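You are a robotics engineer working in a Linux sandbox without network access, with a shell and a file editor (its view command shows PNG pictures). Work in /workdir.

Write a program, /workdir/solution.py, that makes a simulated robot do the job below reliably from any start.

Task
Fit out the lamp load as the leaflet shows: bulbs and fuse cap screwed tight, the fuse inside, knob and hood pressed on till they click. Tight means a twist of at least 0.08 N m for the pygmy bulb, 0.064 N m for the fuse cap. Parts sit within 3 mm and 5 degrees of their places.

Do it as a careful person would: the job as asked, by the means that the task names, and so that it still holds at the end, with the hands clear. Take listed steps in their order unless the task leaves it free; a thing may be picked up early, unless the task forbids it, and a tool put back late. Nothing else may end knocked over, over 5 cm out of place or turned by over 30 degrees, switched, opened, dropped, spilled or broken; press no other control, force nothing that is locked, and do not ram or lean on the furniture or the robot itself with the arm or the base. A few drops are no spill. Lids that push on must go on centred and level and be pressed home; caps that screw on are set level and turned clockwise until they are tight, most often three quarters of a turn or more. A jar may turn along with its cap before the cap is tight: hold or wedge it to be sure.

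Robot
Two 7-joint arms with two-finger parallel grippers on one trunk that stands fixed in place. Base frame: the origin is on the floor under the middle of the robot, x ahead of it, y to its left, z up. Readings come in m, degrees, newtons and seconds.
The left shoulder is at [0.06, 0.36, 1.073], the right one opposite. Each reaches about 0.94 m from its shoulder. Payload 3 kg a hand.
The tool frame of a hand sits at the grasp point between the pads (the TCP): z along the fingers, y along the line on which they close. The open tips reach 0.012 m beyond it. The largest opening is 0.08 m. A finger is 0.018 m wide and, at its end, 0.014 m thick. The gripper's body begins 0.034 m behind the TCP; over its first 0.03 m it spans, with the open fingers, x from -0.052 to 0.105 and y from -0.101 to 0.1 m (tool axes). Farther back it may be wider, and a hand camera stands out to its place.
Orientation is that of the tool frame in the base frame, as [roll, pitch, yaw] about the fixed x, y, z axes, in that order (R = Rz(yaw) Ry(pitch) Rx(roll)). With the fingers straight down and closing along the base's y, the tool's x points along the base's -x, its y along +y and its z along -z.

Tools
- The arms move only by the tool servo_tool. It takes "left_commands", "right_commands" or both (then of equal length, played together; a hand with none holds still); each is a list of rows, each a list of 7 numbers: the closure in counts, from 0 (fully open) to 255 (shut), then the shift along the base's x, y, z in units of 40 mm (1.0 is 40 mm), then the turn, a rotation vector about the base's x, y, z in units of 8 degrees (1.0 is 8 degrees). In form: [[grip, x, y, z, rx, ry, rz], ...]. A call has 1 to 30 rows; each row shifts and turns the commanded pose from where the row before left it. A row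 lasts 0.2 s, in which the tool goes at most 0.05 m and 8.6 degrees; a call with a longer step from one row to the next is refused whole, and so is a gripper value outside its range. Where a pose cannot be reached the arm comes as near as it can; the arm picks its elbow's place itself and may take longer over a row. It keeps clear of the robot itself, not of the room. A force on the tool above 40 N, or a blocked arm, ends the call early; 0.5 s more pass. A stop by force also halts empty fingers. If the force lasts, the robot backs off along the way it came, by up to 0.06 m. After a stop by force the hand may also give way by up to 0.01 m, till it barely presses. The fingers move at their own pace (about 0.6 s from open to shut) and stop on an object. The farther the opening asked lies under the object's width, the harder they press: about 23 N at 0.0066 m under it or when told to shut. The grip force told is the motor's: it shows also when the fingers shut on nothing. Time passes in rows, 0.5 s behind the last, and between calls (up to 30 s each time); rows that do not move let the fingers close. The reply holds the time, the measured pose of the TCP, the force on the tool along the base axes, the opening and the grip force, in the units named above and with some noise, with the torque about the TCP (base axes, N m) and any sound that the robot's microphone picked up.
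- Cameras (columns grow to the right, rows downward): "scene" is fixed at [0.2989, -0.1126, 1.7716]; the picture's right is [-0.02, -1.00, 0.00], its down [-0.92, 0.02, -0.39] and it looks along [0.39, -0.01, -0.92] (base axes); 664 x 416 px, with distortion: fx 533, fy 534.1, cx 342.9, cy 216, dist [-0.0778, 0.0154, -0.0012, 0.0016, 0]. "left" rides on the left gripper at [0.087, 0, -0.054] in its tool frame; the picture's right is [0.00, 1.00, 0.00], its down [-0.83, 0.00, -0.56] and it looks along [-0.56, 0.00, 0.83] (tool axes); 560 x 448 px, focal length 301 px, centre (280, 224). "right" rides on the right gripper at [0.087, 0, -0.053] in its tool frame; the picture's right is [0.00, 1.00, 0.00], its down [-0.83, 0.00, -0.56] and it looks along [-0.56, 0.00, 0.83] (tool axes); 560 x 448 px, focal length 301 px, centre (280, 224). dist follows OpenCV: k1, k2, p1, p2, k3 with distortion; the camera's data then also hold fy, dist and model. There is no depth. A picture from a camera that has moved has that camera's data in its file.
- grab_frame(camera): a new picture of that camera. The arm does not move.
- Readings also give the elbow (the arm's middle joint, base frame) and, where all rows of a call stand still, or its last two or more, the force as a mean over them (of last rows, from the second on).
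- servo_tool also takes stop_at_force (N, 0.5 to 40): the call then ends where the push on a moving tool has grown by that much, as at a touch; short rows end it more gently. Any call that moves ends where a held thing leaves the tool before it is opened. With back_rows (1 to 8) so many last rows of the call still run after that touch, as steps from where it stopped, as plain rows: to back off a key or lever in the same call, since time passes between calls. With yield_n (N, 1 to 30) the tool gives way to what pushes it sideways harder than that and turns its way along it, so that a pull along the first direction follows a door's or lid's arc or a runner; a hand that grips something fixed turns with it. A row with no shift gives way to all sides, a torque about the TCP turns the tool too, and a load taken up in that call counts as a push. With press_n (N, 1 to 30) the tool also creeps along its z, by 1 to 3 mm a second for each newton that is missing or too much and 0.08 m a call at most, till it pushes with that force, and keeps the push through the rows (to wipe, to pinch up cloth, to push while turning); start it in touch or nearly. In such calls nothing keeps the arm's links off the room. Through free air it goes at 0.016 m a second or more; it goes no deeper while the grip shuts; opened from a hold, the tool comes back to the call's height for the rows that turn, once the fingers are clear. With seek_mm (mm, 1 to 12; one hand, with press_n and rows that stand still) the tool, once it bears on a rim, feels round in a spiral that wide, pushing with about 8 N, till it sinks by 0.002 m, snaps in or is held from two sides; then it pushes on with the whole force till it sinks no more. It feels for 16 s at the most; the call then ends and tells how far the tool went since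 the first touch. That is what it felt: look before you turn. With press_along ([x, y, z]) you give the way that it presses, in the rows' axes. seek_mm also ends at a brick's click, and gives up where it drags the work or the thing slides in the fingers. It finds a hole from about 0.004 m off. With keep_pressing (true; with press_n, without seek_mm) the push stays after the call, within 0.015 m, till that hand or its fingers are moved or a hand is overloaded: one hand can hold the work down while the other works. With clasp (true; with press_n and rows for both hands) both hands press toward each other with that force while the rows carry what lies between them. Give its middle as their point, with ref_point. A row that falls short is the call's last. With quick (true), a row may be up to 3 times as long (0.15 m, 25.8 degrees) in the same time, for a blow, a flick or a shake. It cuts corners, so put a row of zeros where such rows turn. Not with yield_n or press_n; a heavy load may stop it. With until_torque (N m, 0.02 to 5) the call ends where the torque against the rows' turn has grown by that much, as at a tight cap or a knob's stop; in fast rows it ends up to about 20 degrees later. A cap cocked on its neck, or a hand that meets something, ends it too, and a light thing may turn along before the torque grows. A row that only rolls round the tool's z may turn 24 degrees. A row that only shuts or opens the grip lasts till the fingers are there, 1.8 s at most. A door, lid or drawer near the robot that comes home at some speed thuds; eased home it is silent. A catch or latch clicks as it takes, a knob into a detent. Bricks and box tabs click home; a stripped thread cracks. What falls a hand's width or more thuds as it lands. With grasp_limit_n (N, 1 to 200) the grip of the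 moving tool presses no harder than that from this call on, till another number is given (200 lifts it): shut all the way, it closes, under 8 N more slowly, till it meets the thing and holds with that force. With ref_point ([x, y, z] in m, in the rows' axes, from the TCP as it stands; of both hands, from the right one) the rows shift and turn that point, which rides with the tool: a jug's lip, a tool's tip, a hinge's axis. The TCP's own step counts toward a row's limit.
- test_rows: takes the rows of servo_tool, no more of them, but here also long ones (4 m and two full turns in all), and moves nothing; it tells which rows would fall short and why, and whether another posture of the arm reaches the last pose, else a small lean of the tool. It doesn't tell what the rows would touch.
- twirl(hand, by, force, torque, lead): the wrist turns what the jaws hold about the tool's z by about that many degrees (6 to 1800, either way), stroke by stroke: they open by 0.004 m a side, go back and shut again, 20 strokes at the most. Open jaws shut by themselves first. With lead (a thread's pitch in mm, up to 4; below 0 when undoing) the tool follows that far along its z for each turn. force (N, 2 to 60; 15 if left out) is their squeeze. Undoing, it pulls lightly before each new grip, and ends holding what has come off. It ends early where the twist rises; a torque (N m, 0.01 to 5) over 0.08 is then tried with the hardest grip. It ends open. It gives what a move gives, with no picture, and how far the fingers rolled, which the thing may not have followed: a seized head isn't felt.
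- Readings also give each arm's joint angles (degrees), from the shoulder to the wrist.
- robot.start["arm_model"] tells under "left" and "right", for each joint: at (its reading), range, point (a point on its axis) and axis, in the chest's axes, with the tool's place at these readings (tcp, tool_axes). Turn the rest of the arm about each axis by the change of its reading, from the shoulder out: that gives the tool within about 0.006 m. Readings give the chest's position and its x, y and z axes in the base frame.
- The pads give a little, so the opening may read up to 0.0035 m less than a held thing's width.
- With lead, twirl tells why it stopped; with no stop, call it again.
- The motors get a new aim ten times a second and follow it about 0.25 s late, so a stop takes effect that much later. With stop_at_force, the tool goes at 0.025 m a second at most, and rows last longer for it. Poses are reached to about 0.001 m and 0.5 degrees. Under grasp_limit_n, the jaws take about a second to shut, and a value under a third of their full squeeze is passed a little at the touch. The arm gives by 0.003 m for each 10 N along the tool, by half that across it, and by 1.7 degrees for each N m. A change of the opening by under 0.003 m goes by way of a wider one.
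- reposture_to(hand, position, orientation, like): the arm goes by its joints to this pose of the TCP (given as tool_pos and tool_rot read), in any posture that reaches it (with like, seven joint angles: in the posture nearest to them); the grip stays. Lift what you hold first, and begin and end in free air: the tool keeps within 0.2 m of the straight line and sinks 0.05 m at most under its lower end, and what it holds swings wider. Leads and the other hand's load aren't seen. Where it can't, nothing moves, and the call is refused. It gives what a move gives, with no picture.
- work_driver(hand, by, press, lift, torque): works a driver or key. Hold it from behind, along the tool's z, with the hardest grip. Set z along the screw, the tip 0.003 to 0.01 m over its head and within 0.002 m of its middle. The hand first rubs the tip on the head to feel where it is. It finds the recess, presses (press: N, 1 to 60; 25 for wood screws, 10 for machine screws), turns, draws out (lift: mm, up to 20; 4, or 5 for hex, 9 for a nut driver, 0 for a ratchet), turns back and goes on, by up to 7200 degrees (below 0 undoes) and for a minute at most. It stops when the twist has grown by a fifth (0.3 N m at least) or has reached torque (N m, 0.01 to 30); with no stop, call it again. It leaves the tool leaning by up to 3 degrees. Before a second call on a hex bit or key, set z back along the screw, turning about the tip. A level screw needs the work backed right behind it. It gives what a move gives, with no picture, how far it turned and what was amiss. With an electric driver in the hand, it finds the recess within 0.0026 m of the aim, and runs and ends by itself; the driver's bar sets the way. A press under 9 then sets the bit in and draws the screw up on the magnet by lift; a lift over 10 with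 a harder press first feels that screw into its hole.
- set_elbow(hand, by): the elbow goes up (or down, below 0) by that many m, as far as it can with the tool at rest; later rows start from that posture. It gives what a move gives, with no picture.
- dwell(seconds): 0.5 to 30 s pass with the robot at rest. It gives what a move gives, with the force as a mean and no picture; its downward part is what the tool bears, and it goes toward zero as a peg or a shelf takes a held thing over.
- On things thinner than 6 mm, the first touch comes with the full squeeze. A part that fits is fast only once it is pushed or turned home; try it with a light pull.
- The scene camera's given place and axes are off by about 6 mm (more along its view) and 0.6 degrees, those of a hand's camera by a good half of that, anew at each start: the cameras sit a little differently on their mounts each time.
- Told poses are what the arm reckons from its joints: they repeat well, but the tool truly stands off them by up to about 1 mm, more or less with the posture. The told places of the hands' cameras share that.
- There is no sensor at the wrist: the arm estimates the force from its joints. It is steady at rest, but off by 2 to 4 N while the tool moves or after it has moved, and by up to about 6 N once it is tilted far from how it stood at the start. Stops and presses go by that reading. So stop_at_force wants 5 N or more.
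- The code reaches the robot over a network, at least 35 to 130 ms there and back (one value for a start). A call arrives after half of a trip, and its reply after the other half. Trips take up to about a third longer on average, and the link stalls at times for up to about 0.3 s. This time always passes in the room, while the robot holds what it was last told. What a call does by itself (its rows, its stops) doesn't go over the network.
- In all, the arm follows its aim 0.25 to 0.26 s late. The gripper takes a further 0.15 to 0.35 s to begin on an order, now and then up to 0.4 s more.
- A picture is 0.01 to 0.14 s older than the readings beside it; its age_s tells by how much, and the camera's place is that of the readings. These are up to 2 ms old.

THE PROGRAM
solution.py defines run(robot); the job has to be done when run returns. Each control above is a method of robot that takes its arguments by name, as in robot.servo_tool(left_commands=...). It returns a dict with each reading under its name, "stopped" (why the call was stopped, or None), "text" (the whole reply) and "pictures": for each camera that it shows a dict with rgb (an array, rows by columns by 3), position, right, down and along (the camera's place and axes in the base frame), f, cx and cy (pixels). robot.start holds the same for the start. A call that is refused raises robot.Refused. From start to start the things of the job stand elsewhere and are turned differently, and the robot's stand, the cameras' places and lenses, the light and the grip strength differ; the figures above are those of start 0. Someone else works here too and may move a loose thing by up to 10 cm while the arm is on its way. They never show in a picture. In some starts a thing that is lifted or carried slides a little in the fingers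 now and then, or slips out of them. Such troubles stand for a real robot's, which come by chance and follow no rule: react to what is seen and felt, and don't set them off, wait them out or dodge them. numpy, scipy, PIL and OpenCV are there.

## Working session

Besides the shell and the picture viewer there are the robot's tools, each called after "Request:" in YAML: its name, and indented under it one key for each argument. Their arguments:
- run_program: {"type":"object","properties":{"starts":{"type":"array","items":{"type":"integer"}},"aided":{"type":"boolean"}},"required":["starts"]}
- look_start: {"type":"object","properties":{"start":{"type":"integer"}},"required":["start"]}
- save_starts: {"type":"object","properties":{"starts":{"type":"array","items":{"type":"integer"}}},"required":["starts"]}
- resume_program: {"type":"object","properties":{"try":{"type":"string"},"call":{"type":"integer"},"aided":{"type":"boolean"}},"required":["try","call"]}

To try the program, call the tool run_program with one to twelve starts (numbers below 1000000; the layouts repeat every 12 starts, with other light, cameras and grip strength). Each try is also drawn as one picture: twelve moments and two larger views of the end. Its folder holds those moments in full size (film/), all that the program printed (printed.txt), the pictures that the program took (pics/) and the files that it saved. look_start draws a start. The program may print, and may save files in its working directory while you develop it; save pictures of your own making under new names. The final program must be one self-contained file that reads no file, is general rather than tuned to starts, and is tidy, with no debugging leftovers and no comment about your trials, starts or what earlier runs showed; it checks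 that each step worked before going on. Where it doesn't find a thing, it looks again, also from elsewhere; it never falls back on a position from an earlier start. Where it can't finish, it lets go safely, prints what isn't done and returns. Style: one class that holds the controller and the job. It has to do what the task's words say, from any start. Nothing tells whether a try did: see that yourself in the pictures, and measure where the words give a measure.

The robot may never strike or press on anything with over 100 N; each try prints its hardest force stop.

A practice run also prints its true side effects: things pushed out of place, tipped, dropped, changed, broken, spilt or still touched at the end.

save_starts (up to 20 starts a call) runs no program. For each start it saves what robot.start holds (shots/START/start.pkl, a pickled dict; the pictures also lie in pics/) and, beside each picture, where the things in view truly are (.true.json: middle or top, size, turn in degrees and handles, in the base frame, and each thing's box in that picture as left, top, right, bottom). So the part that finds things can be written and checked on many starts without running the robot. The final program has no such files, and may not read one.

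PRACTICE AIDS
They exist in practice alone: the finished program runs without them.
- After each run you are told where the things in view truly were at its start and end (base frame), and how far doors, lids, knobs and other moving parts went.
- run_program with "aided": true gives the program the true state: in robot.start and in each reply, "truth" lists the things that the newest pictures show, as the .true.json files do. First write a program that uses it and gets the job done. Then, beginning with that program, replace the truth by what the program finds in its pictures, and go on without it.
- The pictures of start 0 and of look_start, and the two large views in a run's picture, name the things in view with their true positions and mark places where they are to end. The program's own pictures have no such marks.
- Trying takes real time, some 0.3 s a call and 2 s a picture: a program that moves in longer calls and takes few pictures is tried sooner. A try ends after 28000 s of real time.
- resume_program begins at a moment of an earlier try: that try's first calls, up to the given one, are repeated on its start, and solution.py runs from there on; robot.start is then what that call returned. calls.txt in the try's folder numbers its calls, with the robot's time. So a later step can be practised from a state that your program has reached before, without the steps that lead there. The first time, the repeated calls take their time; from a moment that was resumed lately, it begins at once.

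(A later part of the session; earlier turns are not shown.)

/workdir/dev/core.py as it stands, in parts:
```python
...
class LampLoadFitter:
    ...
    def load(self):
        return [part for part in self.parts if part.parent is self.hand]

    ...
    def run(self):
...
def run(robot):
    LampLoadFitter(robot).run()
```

View /workdir/runs/046_start103/film.png

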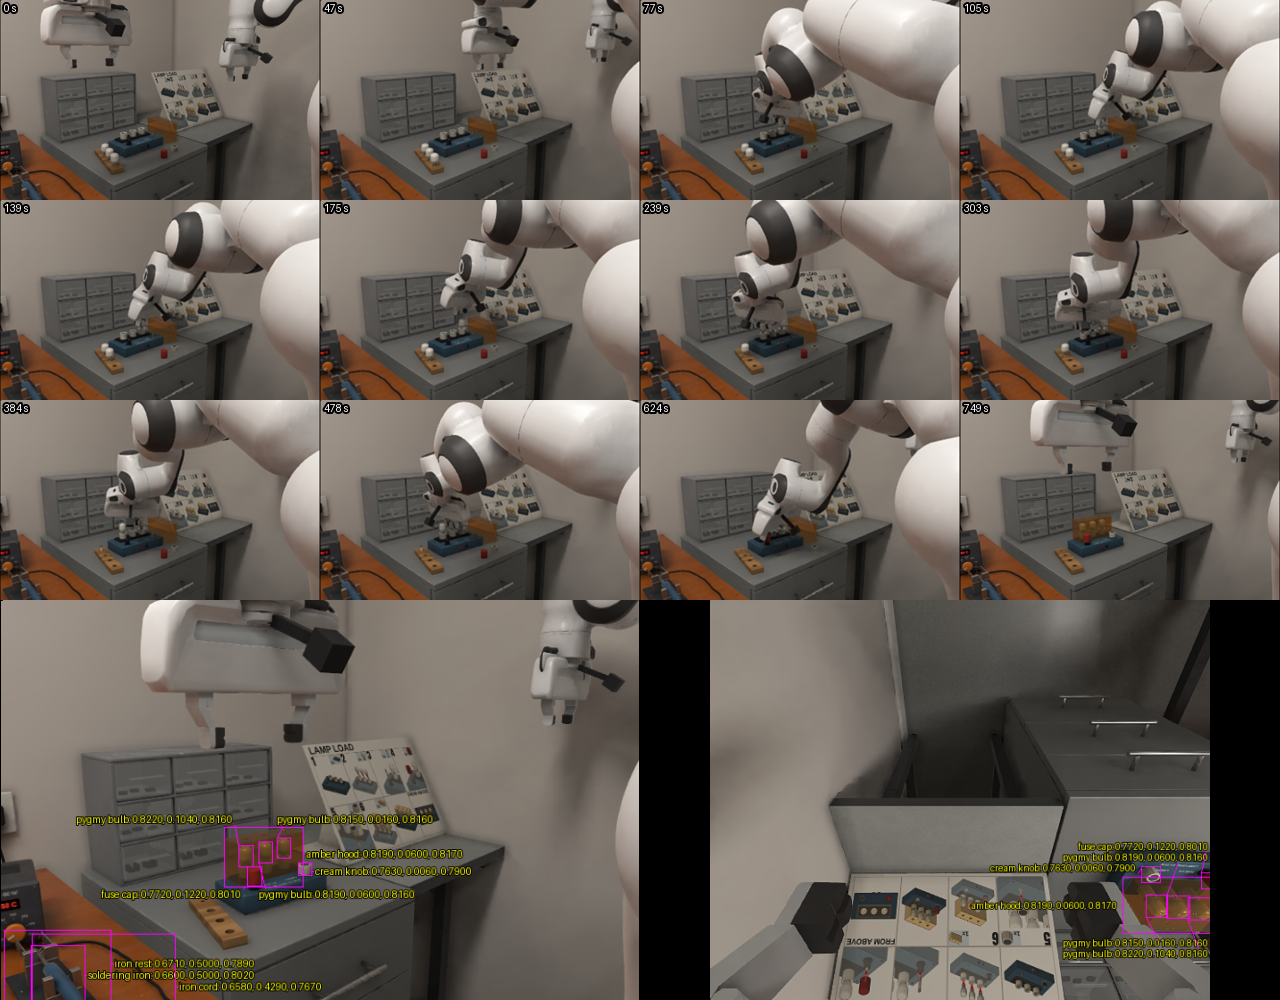

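```bash
cd /workdir/runs; grep -v -E '^[0-9]+ [0-9.]+ s (servo_tool|grab_frame|reposture_to)$' 046_start100/calls.txt | head -20; ls 046_start100/pics | wc -l; ls 046_start100/pics | tail -8; ls 046_start100/film; cat /workdir/dev/mont.py; cat /workdir/dev/src/z_debug.py
```

```text
136
366_left.json
366_left.png
368_left.json
368_left.png
370_left.json
370_left.png
380_left.json
380_left.png
00_0s.png
01_49s.png
02_72s.png
03_105s.png
04_138s.png
05_176s.png
06_237s.png
07_298s.png
08_372s.png
09_459s.png
10_569s.png
11_681s.png
import sys, cv2, numpy as np
# usage: mont.py out cols scale [r] files...
out, cols, sc = sys.argv[1], int(sys.argv[2]), float(sys.argv[3])
fs = sys.argv[4:]
rot = False; crop=None
while fs and (fs[0] == 'r' or fs[0].startswith('c=')):
    if fs[0]=='r': rot = True
    else: crop=[int(v) for v in fs[0][2:].split(',')]
    fs = fs[1:]
ims = []
for f in fs:
    im = cv2.imread(f)
    if im is None: print('missing', f); continue
    if crop: im = im[crop[1]:crop[3], crop[0]:crop[2]]
    if rot: im = im[::-1, ::-1]
    im = cv2.resize(im, None, fx=sc, fy=sc, interpolation=cv2.INTER_CUBIC if sc>1 else cv2.INTER_AREA)
    cv2.putText(im, '/'.join(f.split('/')[-2:])[-36:], (4, 12), 0, 0.4, (0, 255, 255), 1)
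    ims.append(im)
H = max(i.shape[0] for i in ims); W = max(i.shape[1] for i in ims)
ims = [np.pad(i, ((0, H - i.shape[0]), (0, W - i.shape[1]), (0, 0))) for i in ims]
while len(ims) % cols: ims.append(ims[0] * 0)
cv2.imwrite(out, np.vstack([np.hstack(ims[i:i + cols]) for i in range(0, len(ims), cols)]))


# ================================================================ DEBUG (dev only)
import time as _time, pickle as _pickle, copy as _copy, json as _json
_LOG = open('log.txt', 'w'); _TR = open('truth.jsonl', 'w')
def _f(T): return '(%.1f %.1f %.1f) h%.1f t%.1f' % (*(T[:3, 3] * 1e3), heading(T), tilt(T))
def _log(*a): print(*a, file=_LOG, flush=True)
_NAMES = {'bulb': 'pygmy bulb', 'fuse': 'slim fuse', 'fuse cap': 'fuse cap', 'knob': 'cream knob', 'hood': 'amber hood', 'case': 'lamp load case', 'rack': 'bulb rack', 'leaflet': 'leaflet'}
class _Robot:
    def __init__(s, r): s.r = r; s.start = r.start; s.Refused = r.Refused; s.n = 0; s.truth = []; s.t = 0; s.job = None
    def __getattr__(s, name):
        def call(**kw):
            o = getattr(s.r, name)(**kw); s.n += 1
            if 'truth' in o and name == 'grab_frame': s.truth = o['truth']; print(_json.dumps([s.n, s.truth]), file=_TR, flush=True)
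            sd = s.job.arm.side
            if 'left_tool_pos' in o:
                s.t = o['t']
                extra = [l[:150] for l in o['text'].split('\n') if not l.startswith(('left', 'right', 'chest', 't:', 'stops so'))]
                _log('   #%d %.0fs %s%d' % (s.n, o['t'], name[:5] + 'R' * (sd == 'right'), len(kw.get(sd + '_commands', []))), {k: v for k, v in kw.items() if 'commands' not in k} or '',
                     '(%.1f %.1f %.1f)' % tuple(np.array(o[sd + '_tool_pos']) * 1e3), '%.0f/%.0f' % (o[sd + '_tool_rot'][1], o[sd + '_tool_rot'][2] % 360 - 180), 'F', *o[sd + '_contact_force'], 'Mz', o[sd + '_moment'][2], 'E(%.0f %.0f %.0f)' % tuple(np.array(o[sd + '_elbow']) * 1e3), 'w%.1f' % (o[sd + '_grip_width'] * 1e3), o[sd + '_grasp_force'], ('off %.1f %.1f %.1f|%.1f %.1f %.1f' % tuple(step_between(s.job.aim, frame(o[sd + '_tool_pos'], Rotation.from_euler('xyz', o[sd + '_tool_rot'], degrees=True).as_matrix())) / np.repeat([MM, DEG], 3))) if name == 'servo_tool' else '', extra or '')
            else: _log('   #%d %s' % (s.n, name))
            return o
        return call
_fits = []
_fit = fit
def fit(*a, **k):
    r = _fit(*a, **k); _fits.append(r); return r
class _Debug(LampLoadFitter):
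    resumed = False
    def begin(s):
        if not s.resumed: LampLoadFitter.begin(s)
    def truth(s, thing):
        c = [t for t in s.robot.truth if t['name'] == _NAMES[thing.name]]
        if not c: return ''
        if not s.is_located(thing): return 'TRUE ' + str([(t['centre'], t['tilt']) for t in c])
        m = apply(s.pose_of(thing), thing.model.middle)
        t = min(c, key=lambda t: norm(np.array(t['centre']) - m))
        return 'err(%.1f %.1f %.1f) true yaw %s tilt %s' % (*((m - t['centre']) * 1e3), t['yaw'], t['tilt']) + (' rel(%.1f %.1f %.1f)' % tuple((t['centre'] - s.hand.local[:3, 3]) * 1e3) if thing.parent is s.hand else '')
    def save(s, tag):
        d = {k: v for k, v in s.__dict__.items() if k != 'robot'}
        d['reply'] = {k: v for k, v in d['reply'].items() if k != 'pictures'}
        ms = {id(v): k for k, v in globals().items() if k in ('CASE', 'RACK', 'BULB', 'FUSE', 'CAP', 'KNOB', 'HOOD', 'LEAFLET')}
        class P(_pickle.Pickler):
            def persistent_id(self, o): return ms.get(id(o))
        P(open('state_%03d.pkl' % s.robot.n, 'wb')).dump(d)
    def restore(s, path):
        class U(_pickle.Unpickler):
            def persistent_load(self, k): return globals()[k]
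        s.__dict__.update(U(open('/workdir/runs/' + path, 'rb')).load()); s.robot.n = int(path[-7:-4])
        s.resumed = True
def _wrap(name, step):
    orig = getattr(LampLoadFitter, name, None)
    if orig is None: return
    def f(s, *a, **k):
        thing = a[0] if a and hasattr(a[0], 'name') else None
        if step:
            _log('>> %s %s #%d %.0fs wall %.0f' % (name, thing.name if thing else '', s.robot.n, s.robot.t, _time.time() - _T0)); s.save(name)
        del _fits[:]; t0 = _time.time()
        r = orig(s, *a, **k)
        if not step:
            _log(' %s %s ->' % (name, thing.name if thing else ''), round(r * 1e3, 2) if isinstance(r, float) else (r if isinstance(r, (bool, np.bool_)) or r is None else ''), ' '.join('%.2f/%d' % (x.support, x.seen) for x in _fits[:7]),
                 *([_f(s.pose_of(thing)) if s.is_located(thing) else 'LOST', ('inhand ' + _f(thing.local) if thing.parent is s.hand else ''), s.truth(thing)] if thing else []), 'cpu %.1f' % (_time.time() - t0) if _time.time() - t0 > 0.6 else '')
        return r
    setattr(_Debug, name, f)
for _n in ('find_case', 'survey', 'pick', 'set_in', 'screw', 'press', 'check_seated', 'withdraw', 'fetch', 'put_down', 'lift_hood'): _wrap(_n, True)
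for _n in ('track', 'search', 'track_in_hand', 'height_in_seat', 'plan_pick', 'track_on_rim', 'feels_tight'): _wrap(_n, False)
_T0 = _time.time()
def run(robot):
    job = _Debug.__new__(_Debug); job.robot = _Robot(robot); job.robot.job = job
    if robot.start['t'] == 0: job.__init__(job.robot)
    HOOK
    job.run()
    _log('END %.0fs wall %.0f' % (job.robot.t, _time.time() - _T0), [p.done for p in job.parts])
    print('t %.0f wall %.0f calls %d' % (job.robot.t, _time.time() - _T0, job.robot.n))
```

View /workdir/start0/pics/000_scene.png

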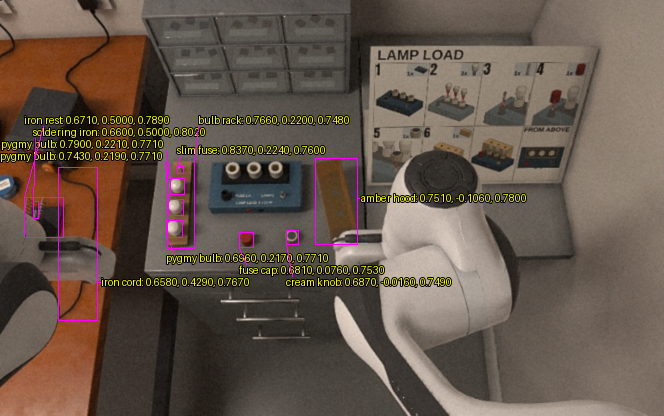

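```bash
cd /workdir/runs; python3 - <<'P'
import json,glob,numpy as np
for d in sorted(glob.glob('046_start*'))[:2]:
    print(d)
    fs=sorted(glob.glob(d+'/pics/*_left.json'))
    for f in fs[-34:]:
        j=json.load(open(f)); print(' ',f.split('/')[-1], np.round(j['position'],3), np.round(j['along'],2))
P
```

```text
046_start100
  241_left.json [0.544 0.05  1.126] [ 0.49 -0.   -0.87]
  243_left.json [0.738 0.248 0.857] [ 0.6  -0.35 -0.72]
  247_left.json [0.739 0.248 0.812] [ 0.6  -0.35 -0.72]
  251_left.json [0.68  0.156 0.876] [ 0.64 -0.27 -0.72]
  253_left.json [0.681 0.155 0.868] [ 0.64 -0.27 -0.72]
  256_left.json [0.681 0.155 0.866] [ 0.65 -0.27 -0.71]
  259_left.json [0.682 0.156 0.866] [ 0.65 -0.27 -0.71]
  266_left.json [0.681 0.155 0.898] [ 0.65 -0.26 -0.72]
  268_left.json [0.545 0.048 1.127] [ 0.49  0.   -0.87]
  270_left.json [0.564 0.126 0.83 ] [ 0.76 -0.27 -0.59]
  274_left.json [0.564 0.127 0.784] [ 0.76 -0.28 -0.59]
  279_left.json [0.676 0.079 0.867] [ 0.74  0.32 -0.59]
  281_left.json [0.677 0.08  0.858] [ 0.75  0.32 -0.58]
  283_left.json [0.677 0.08  0.84 ] [ 0.75  0.32 -0.57]
  285_left.json [0.677 0.08  0.84 ] [ 0.75  0.32 -0.57]
  304_left.json [0.67  0.124 0.833] [ 0.81 -0.04 -0.58]
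  321_left.json [0.668 0.123 0.832] [ 0.81 -0.03 -0.59]
  324_left.json [0.545 0.049 1.127] [ 0.49  0.   -0.87]
  326_left.json [0.585 0.051 0.833] [ 0.66 -0.37 -0.65]
  330_left.json [0.586 0.052 0.788] [ 0.66 -0.38 -0.65]
  334_left.json [0.666 0.026 0.854] [ 0.74 -0.17 -0.65]
  336_left.json [0.667 0.026 0.847] [ 0.73 -0.17 -0.66]
  338_left.json [0.667 0.026 0.846] [ 0.73 -0.17 -0.66]
  340_left.json [0.667 0.026 0.846] [ 0.73 -0.17 -0.66]
  350_left.json [0.666 0.026 0.873] [ 0.74 -0.17 -0.65]
  352_left.json [0.544 0.049 1.126] [ 0.49  0.   -0.87]
  354_left.json [ 0.645 -0.088  0.858] [ 0.89 -0.14 -0.44]
  358_left.json [ 0.647 -0.088  0.813] [ 0.89 -0.14 -0.44]
  362_left.json [ 0.647 -0.088  0.836] [ 0.89 -0.14 -0.44]
  364_left.json [0.821 0.176 0.927] [-0.04 -0.9  -0.44]
  366_left.json [0.821 0.175 0.92 ] [-0.04 -0.9  -0.44]
  368_left.json [0.821 0.175 0.86 ] [-0.04 -0.9  -0.44]
  370_left.json [0.821 0.175 0.86 ] [-0.04 -0.9  -0.44]
  380_left.json [0.821 0.176 0.895] [-0.04 -0.9  -0.44]
046_start101
  285_left.json [0.677 0.078 0.866] [ 0.74  0.33 -0.58]
  289_left.json [0.678 0.08  0.858] [ 0.75  0.34 -0.57]
  291_left.json [0.677 0.08  0.841] [ 0.75  0.33 -0.57]
  293_left.json [0.677 0.08  0.841] [ 0.75  0.33 -0.57]
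  310_left.json [0.67  0.124 0.833] [ 0.81 -0.03 -0.59]
  326_left.json [0.668 0.121 0.833] [ 0.81 -0.02 -0.59]
  329_left.json [0.544 0.051 1.126] [ 0.49 -0.   -0.87]
  331_left.json [0.609 0.057 0.833] [ 0.71 -0.26 -0.65]
  335_left.json [0.609 0.058 0.788] [ 0.71 -0.26 -0.65]
  340_left.json [0.668 0.021 0.855] [ 0.74 -0.14 -0.65]
  342_left.json [0.668 0.022 0.847] [ 0.74 -0.14 -0.65]
  350_left.json [0.668 0.023 0.874] [ 0.74 -0.15 -0.65]
  352_left.json [0.545 0.05  1.126] [ 0.49  0.   -0.87]
  354_left.json [ 0.666 -0.125  0.84 ] [ 0.95  0.14 -0.27]
  358_left.json [ 0.666 -0.124  0.795] [ 0.95  0.14 -0.27]
  363_left.json [ 0.667 -0.124  0.819] [ 0.95  0.14 -0.27]
  366_left.json [0.818 0.176 0.91 ] [-0.02 -0.96 -0.28]
  368_left.json [0.818 0.175 0.898] [-0.02 -0.96 -0.28]
  370_left.json [0.818 0.176 0.905] [-0.02 -0.96 -0.28]
  372_left.json [0.818 0.175 0.896] [-0.02 -0.96 -0.28]
  374_left.json [0.818 0.175 0.835] [-0.02 -0.96 -0.28]
  376_left.json [0.818 0.175 0.835] [-0.02 -0.96 -0.28]
  381_left.json [0.82  0.175 0.904] [-0.03 -0.96 -0.29]
  384_left.json [0.819 0.175 0.896] [-0.02 -0.96 -0.29]
  386_left.json [0.819 0.174 0.92 ] [-0.02 -0.96 -0.29]
  388_left.json [0.819 0.175 0.911] [-0.02 -0.96 -0.29]
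  392_left.json [0.819 0.174 0.851] [-0.02 -0.96 -0.29]
  395_left.json [0.819 0.175 0.916] [-0.02 -0.96 -0.29]
  397_left.json [0.819 0.175 0.907] [-0.02 -0.96 -0.29]
  399_left.json [0.818 0.175 0.844] [-0.02 -0.96 -0.29]
  401_left.json [0.819 0.175 0.91 ] [-0.02 -0.95 -0.3 ]
  405_left.json [0.818 0.175 0.902] [-0.02 -0.95 -0.3 ]
  407_left.json [0.818 0.175 0.842] [-0.02 -0.95 -0.3 ]
  415_left.json [0.818 0.174 0.878] [-0.02 -0.95 -0.3 ]
```

```bash
cd /workdir/runs; cat > /workdir/dev/seg.py <<'P'
# segments a clean run by its survey pictures; saves montages of the fuse, knob and hood checks
import json,glob,sys,cv2,numpy as np
rows={k:[] for k in ('fuse','knob','hood','survey')}
for d in sorted(glob.glob('/workdir/runs/'+sys.argv[1]+'*'), key=lambda r:int(r.split('start')[1])):
    fs=[f for f in sorted(glob.glob(d+'/pics/*.json')) if not f.split('/')[-1].startswith('000')]
    segs=[]
    for f in fs:
        j=json.load(open(f))
        if j['position'][2]>1.1 and abs(j['along'][0]-0.49)<0.02 or not segs: segs.append([])
        segs[-1].append(f[:-5]+'.png')
    print(d.split('/')[-1], [len(s) for s in segs], 'right pics', sum('right' in f for f in fs))
    json.dump(segs, open('/tmp/seg_%s.json'%d.split('start')[1],'w'))
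P
python3 /workdir/dev/seg.py 046
```

```text
046_start100 [5, 8, 8, 10, 8, 9, 8, 9] right pics 0
046_start101 [5, 10, 10, 10, 7, 9, 6, 22] right pics 0
046_start102 [5, 9, 8, 9, 8, 9, 8, 9] right pics 0
046_start103 [5, 8, 9, 9, 6, 12, 6, 9] right pics 0
046_start104 [5, 10, 8, 9, 6, 10, 8, 9] right pics 0
046_start105 [5, 8, 11, 9, 8, 9, 8, 9] right pics 0
046_start106 [5, 9, 8, 10, 6, 8, 6, 2, 13] right pics 0
046_start107 [5, 8, 10, 8, 8, 13, 6, 9] right pics 0
046_start108 [5, 8, 10, 9, 6, 8, 2, 10, 9] right pics 0
046_start109 [5, 8, 8, 10, 6, 17, 6, 9] right pics 0
046_start110 [5, 8, 10, 9, 8, 9, 8, 9] right pics 0
046_start111 [5, 10, 8, 8, 6, 8, 6, 9] right pics 0
```

```bash
cd /workdir/dev; python3 - <<'P'
import json,subprocess
S={n:json.load(open('/tmp/seg_%d.json'%n)) for n in range(100,112)}
subprocess.run(['python3','mont.py','/tmp/m_101hood.png','6','0.45','r']+S[101][-1])
subprocess.run(['python3','mont.py','/tmp/m_fuse.png','4','1.3','r','c=160,110,400,330']+[S[n][4][-1] for n in S])
P
sed -n '310,372p' ../runs/046_start101/calls.txt | tr '\n' ';'
```

```text
310 669.5 s servo_tool;311 669.6 s grab_frame;312 670.7 s servo_tool;313 672.7 s servo_tool;314 673.5 s servo_tool;315 673.6 s grab_frame;316 674.8 s servo_tool;317 675.8 s servo_tool;318 677.5 s servo_tool;319 678.8 s servo_tool;320 678.9 s grab_frame;321 683.6 s servo_tool;322 683.7 s grab_frame;323 685.3 s servo_tool;324 685.4 s grab_frame;325 687.7 s servo_tool;326 687.8 s grab_frame;327 689.4 s servo_tool;328 689.5 s grab_frame;329 693.7 s servo_tool;330 693.8 s grab_frame;331 695.0 s servo_tool;332 695.1 s grab_frame;333 696.9 s servo_tool;334 698.3 s servo_tool;335 699.6 s servo_tool;336 702.8 s servo_tool;337 703.0 s grab_frame;338 704.6 s servo_tool;339 705.6 s servo_tool;340 705.7 s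 grab_frame;341 708.5 s servo_tool;342 708.6 s grab_frame;343 710.1 s servo_tool;344 710.3 s grab_frame;345 714.4 s servo_tool;346 715.5 s servo_tool;347 716.5 s servo_tool;348 716.6 s grab_frame;349 720.4 s servo_tool;350 720.5 s grab_frame;351 721.9 s servo_tool;352 722.0 s grab_frame;353 726.1 s servo_tool;354 726.2 s grab_frame;355 730.0 s servo_tool;356 730.1 s grab_frame;357 731.5 s servo_tool;358 732.5 s servo_tool;359 733.6 s servo_tool;360 733.7 s grab_frame;361 737.8 s servo_tool;362 738.0 s grab_frame;363 740.0 s servo_tool;364 740.8 s servo_tool;365 741.8 s servo_tool;366 742.8 s servo_tool;367 743.9 s servo_tool;368 745.5 s servo_tool;369 747.1 s servo_tool;370 747.2 s grab_frame;371 752.8 s servo_tool;372 755.3 s reposture_to;
```

View /tmp/m_101hood.png

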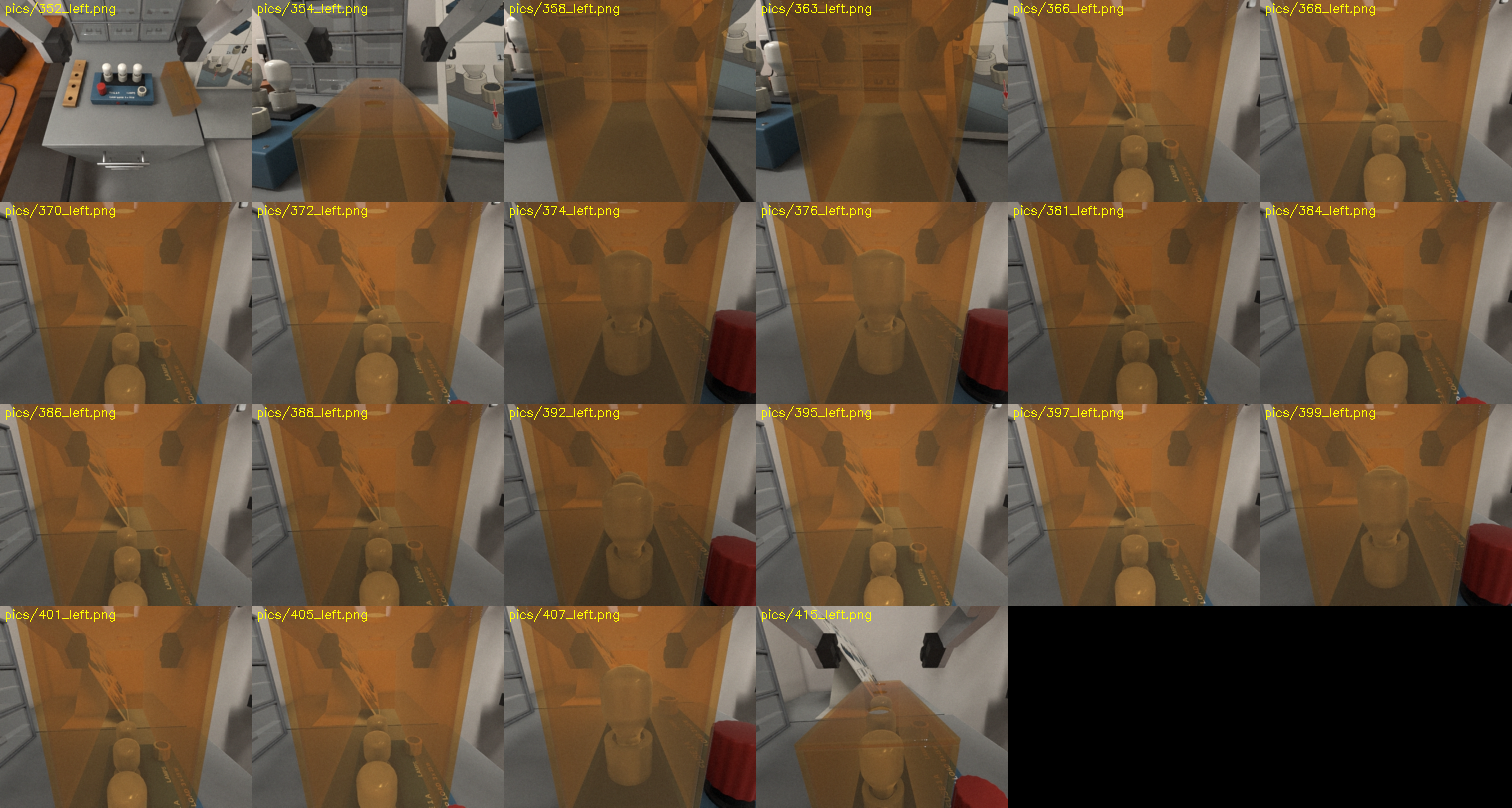

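View /tmp/m_fuse.png

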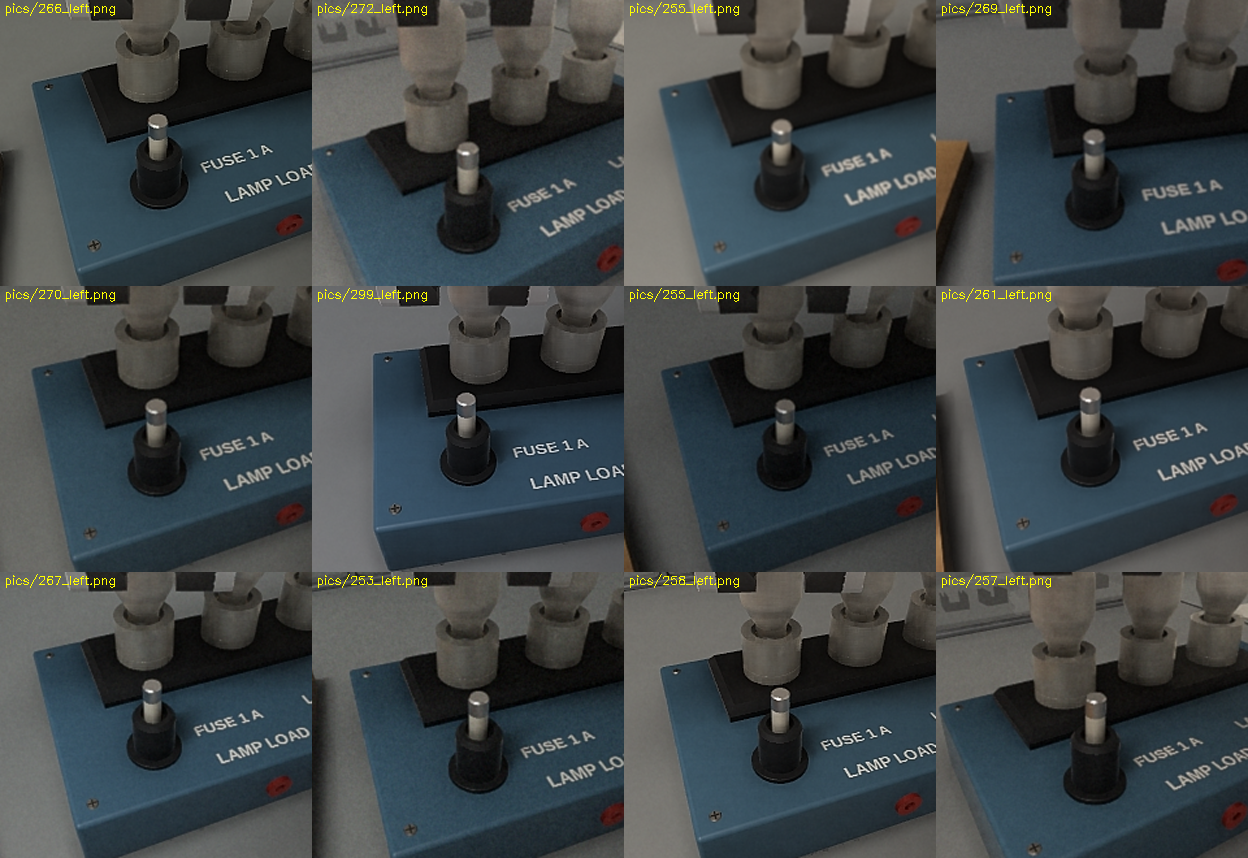

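```bash
cd /workdir/dev; python3 - <<'P'
import json,subprocess
S={n:json.load(open('/tmp/seg_%d.json'%n)) for n in range(100,112)}
subprocess.run(['python3','mont.py','/tmp/m_a.png','7','0.4','r']+S[106][-2]+S[106][-1][:12]+S[108][-3]+S[108][-2])
subprocess.run(['python3','mont.py','/tmp/m_b.png','7','0.4','r']+S[109][5][:14]+S[107][5]+S[107][5][-1:]+S[103][5])
P
```

```text
(no output)
```

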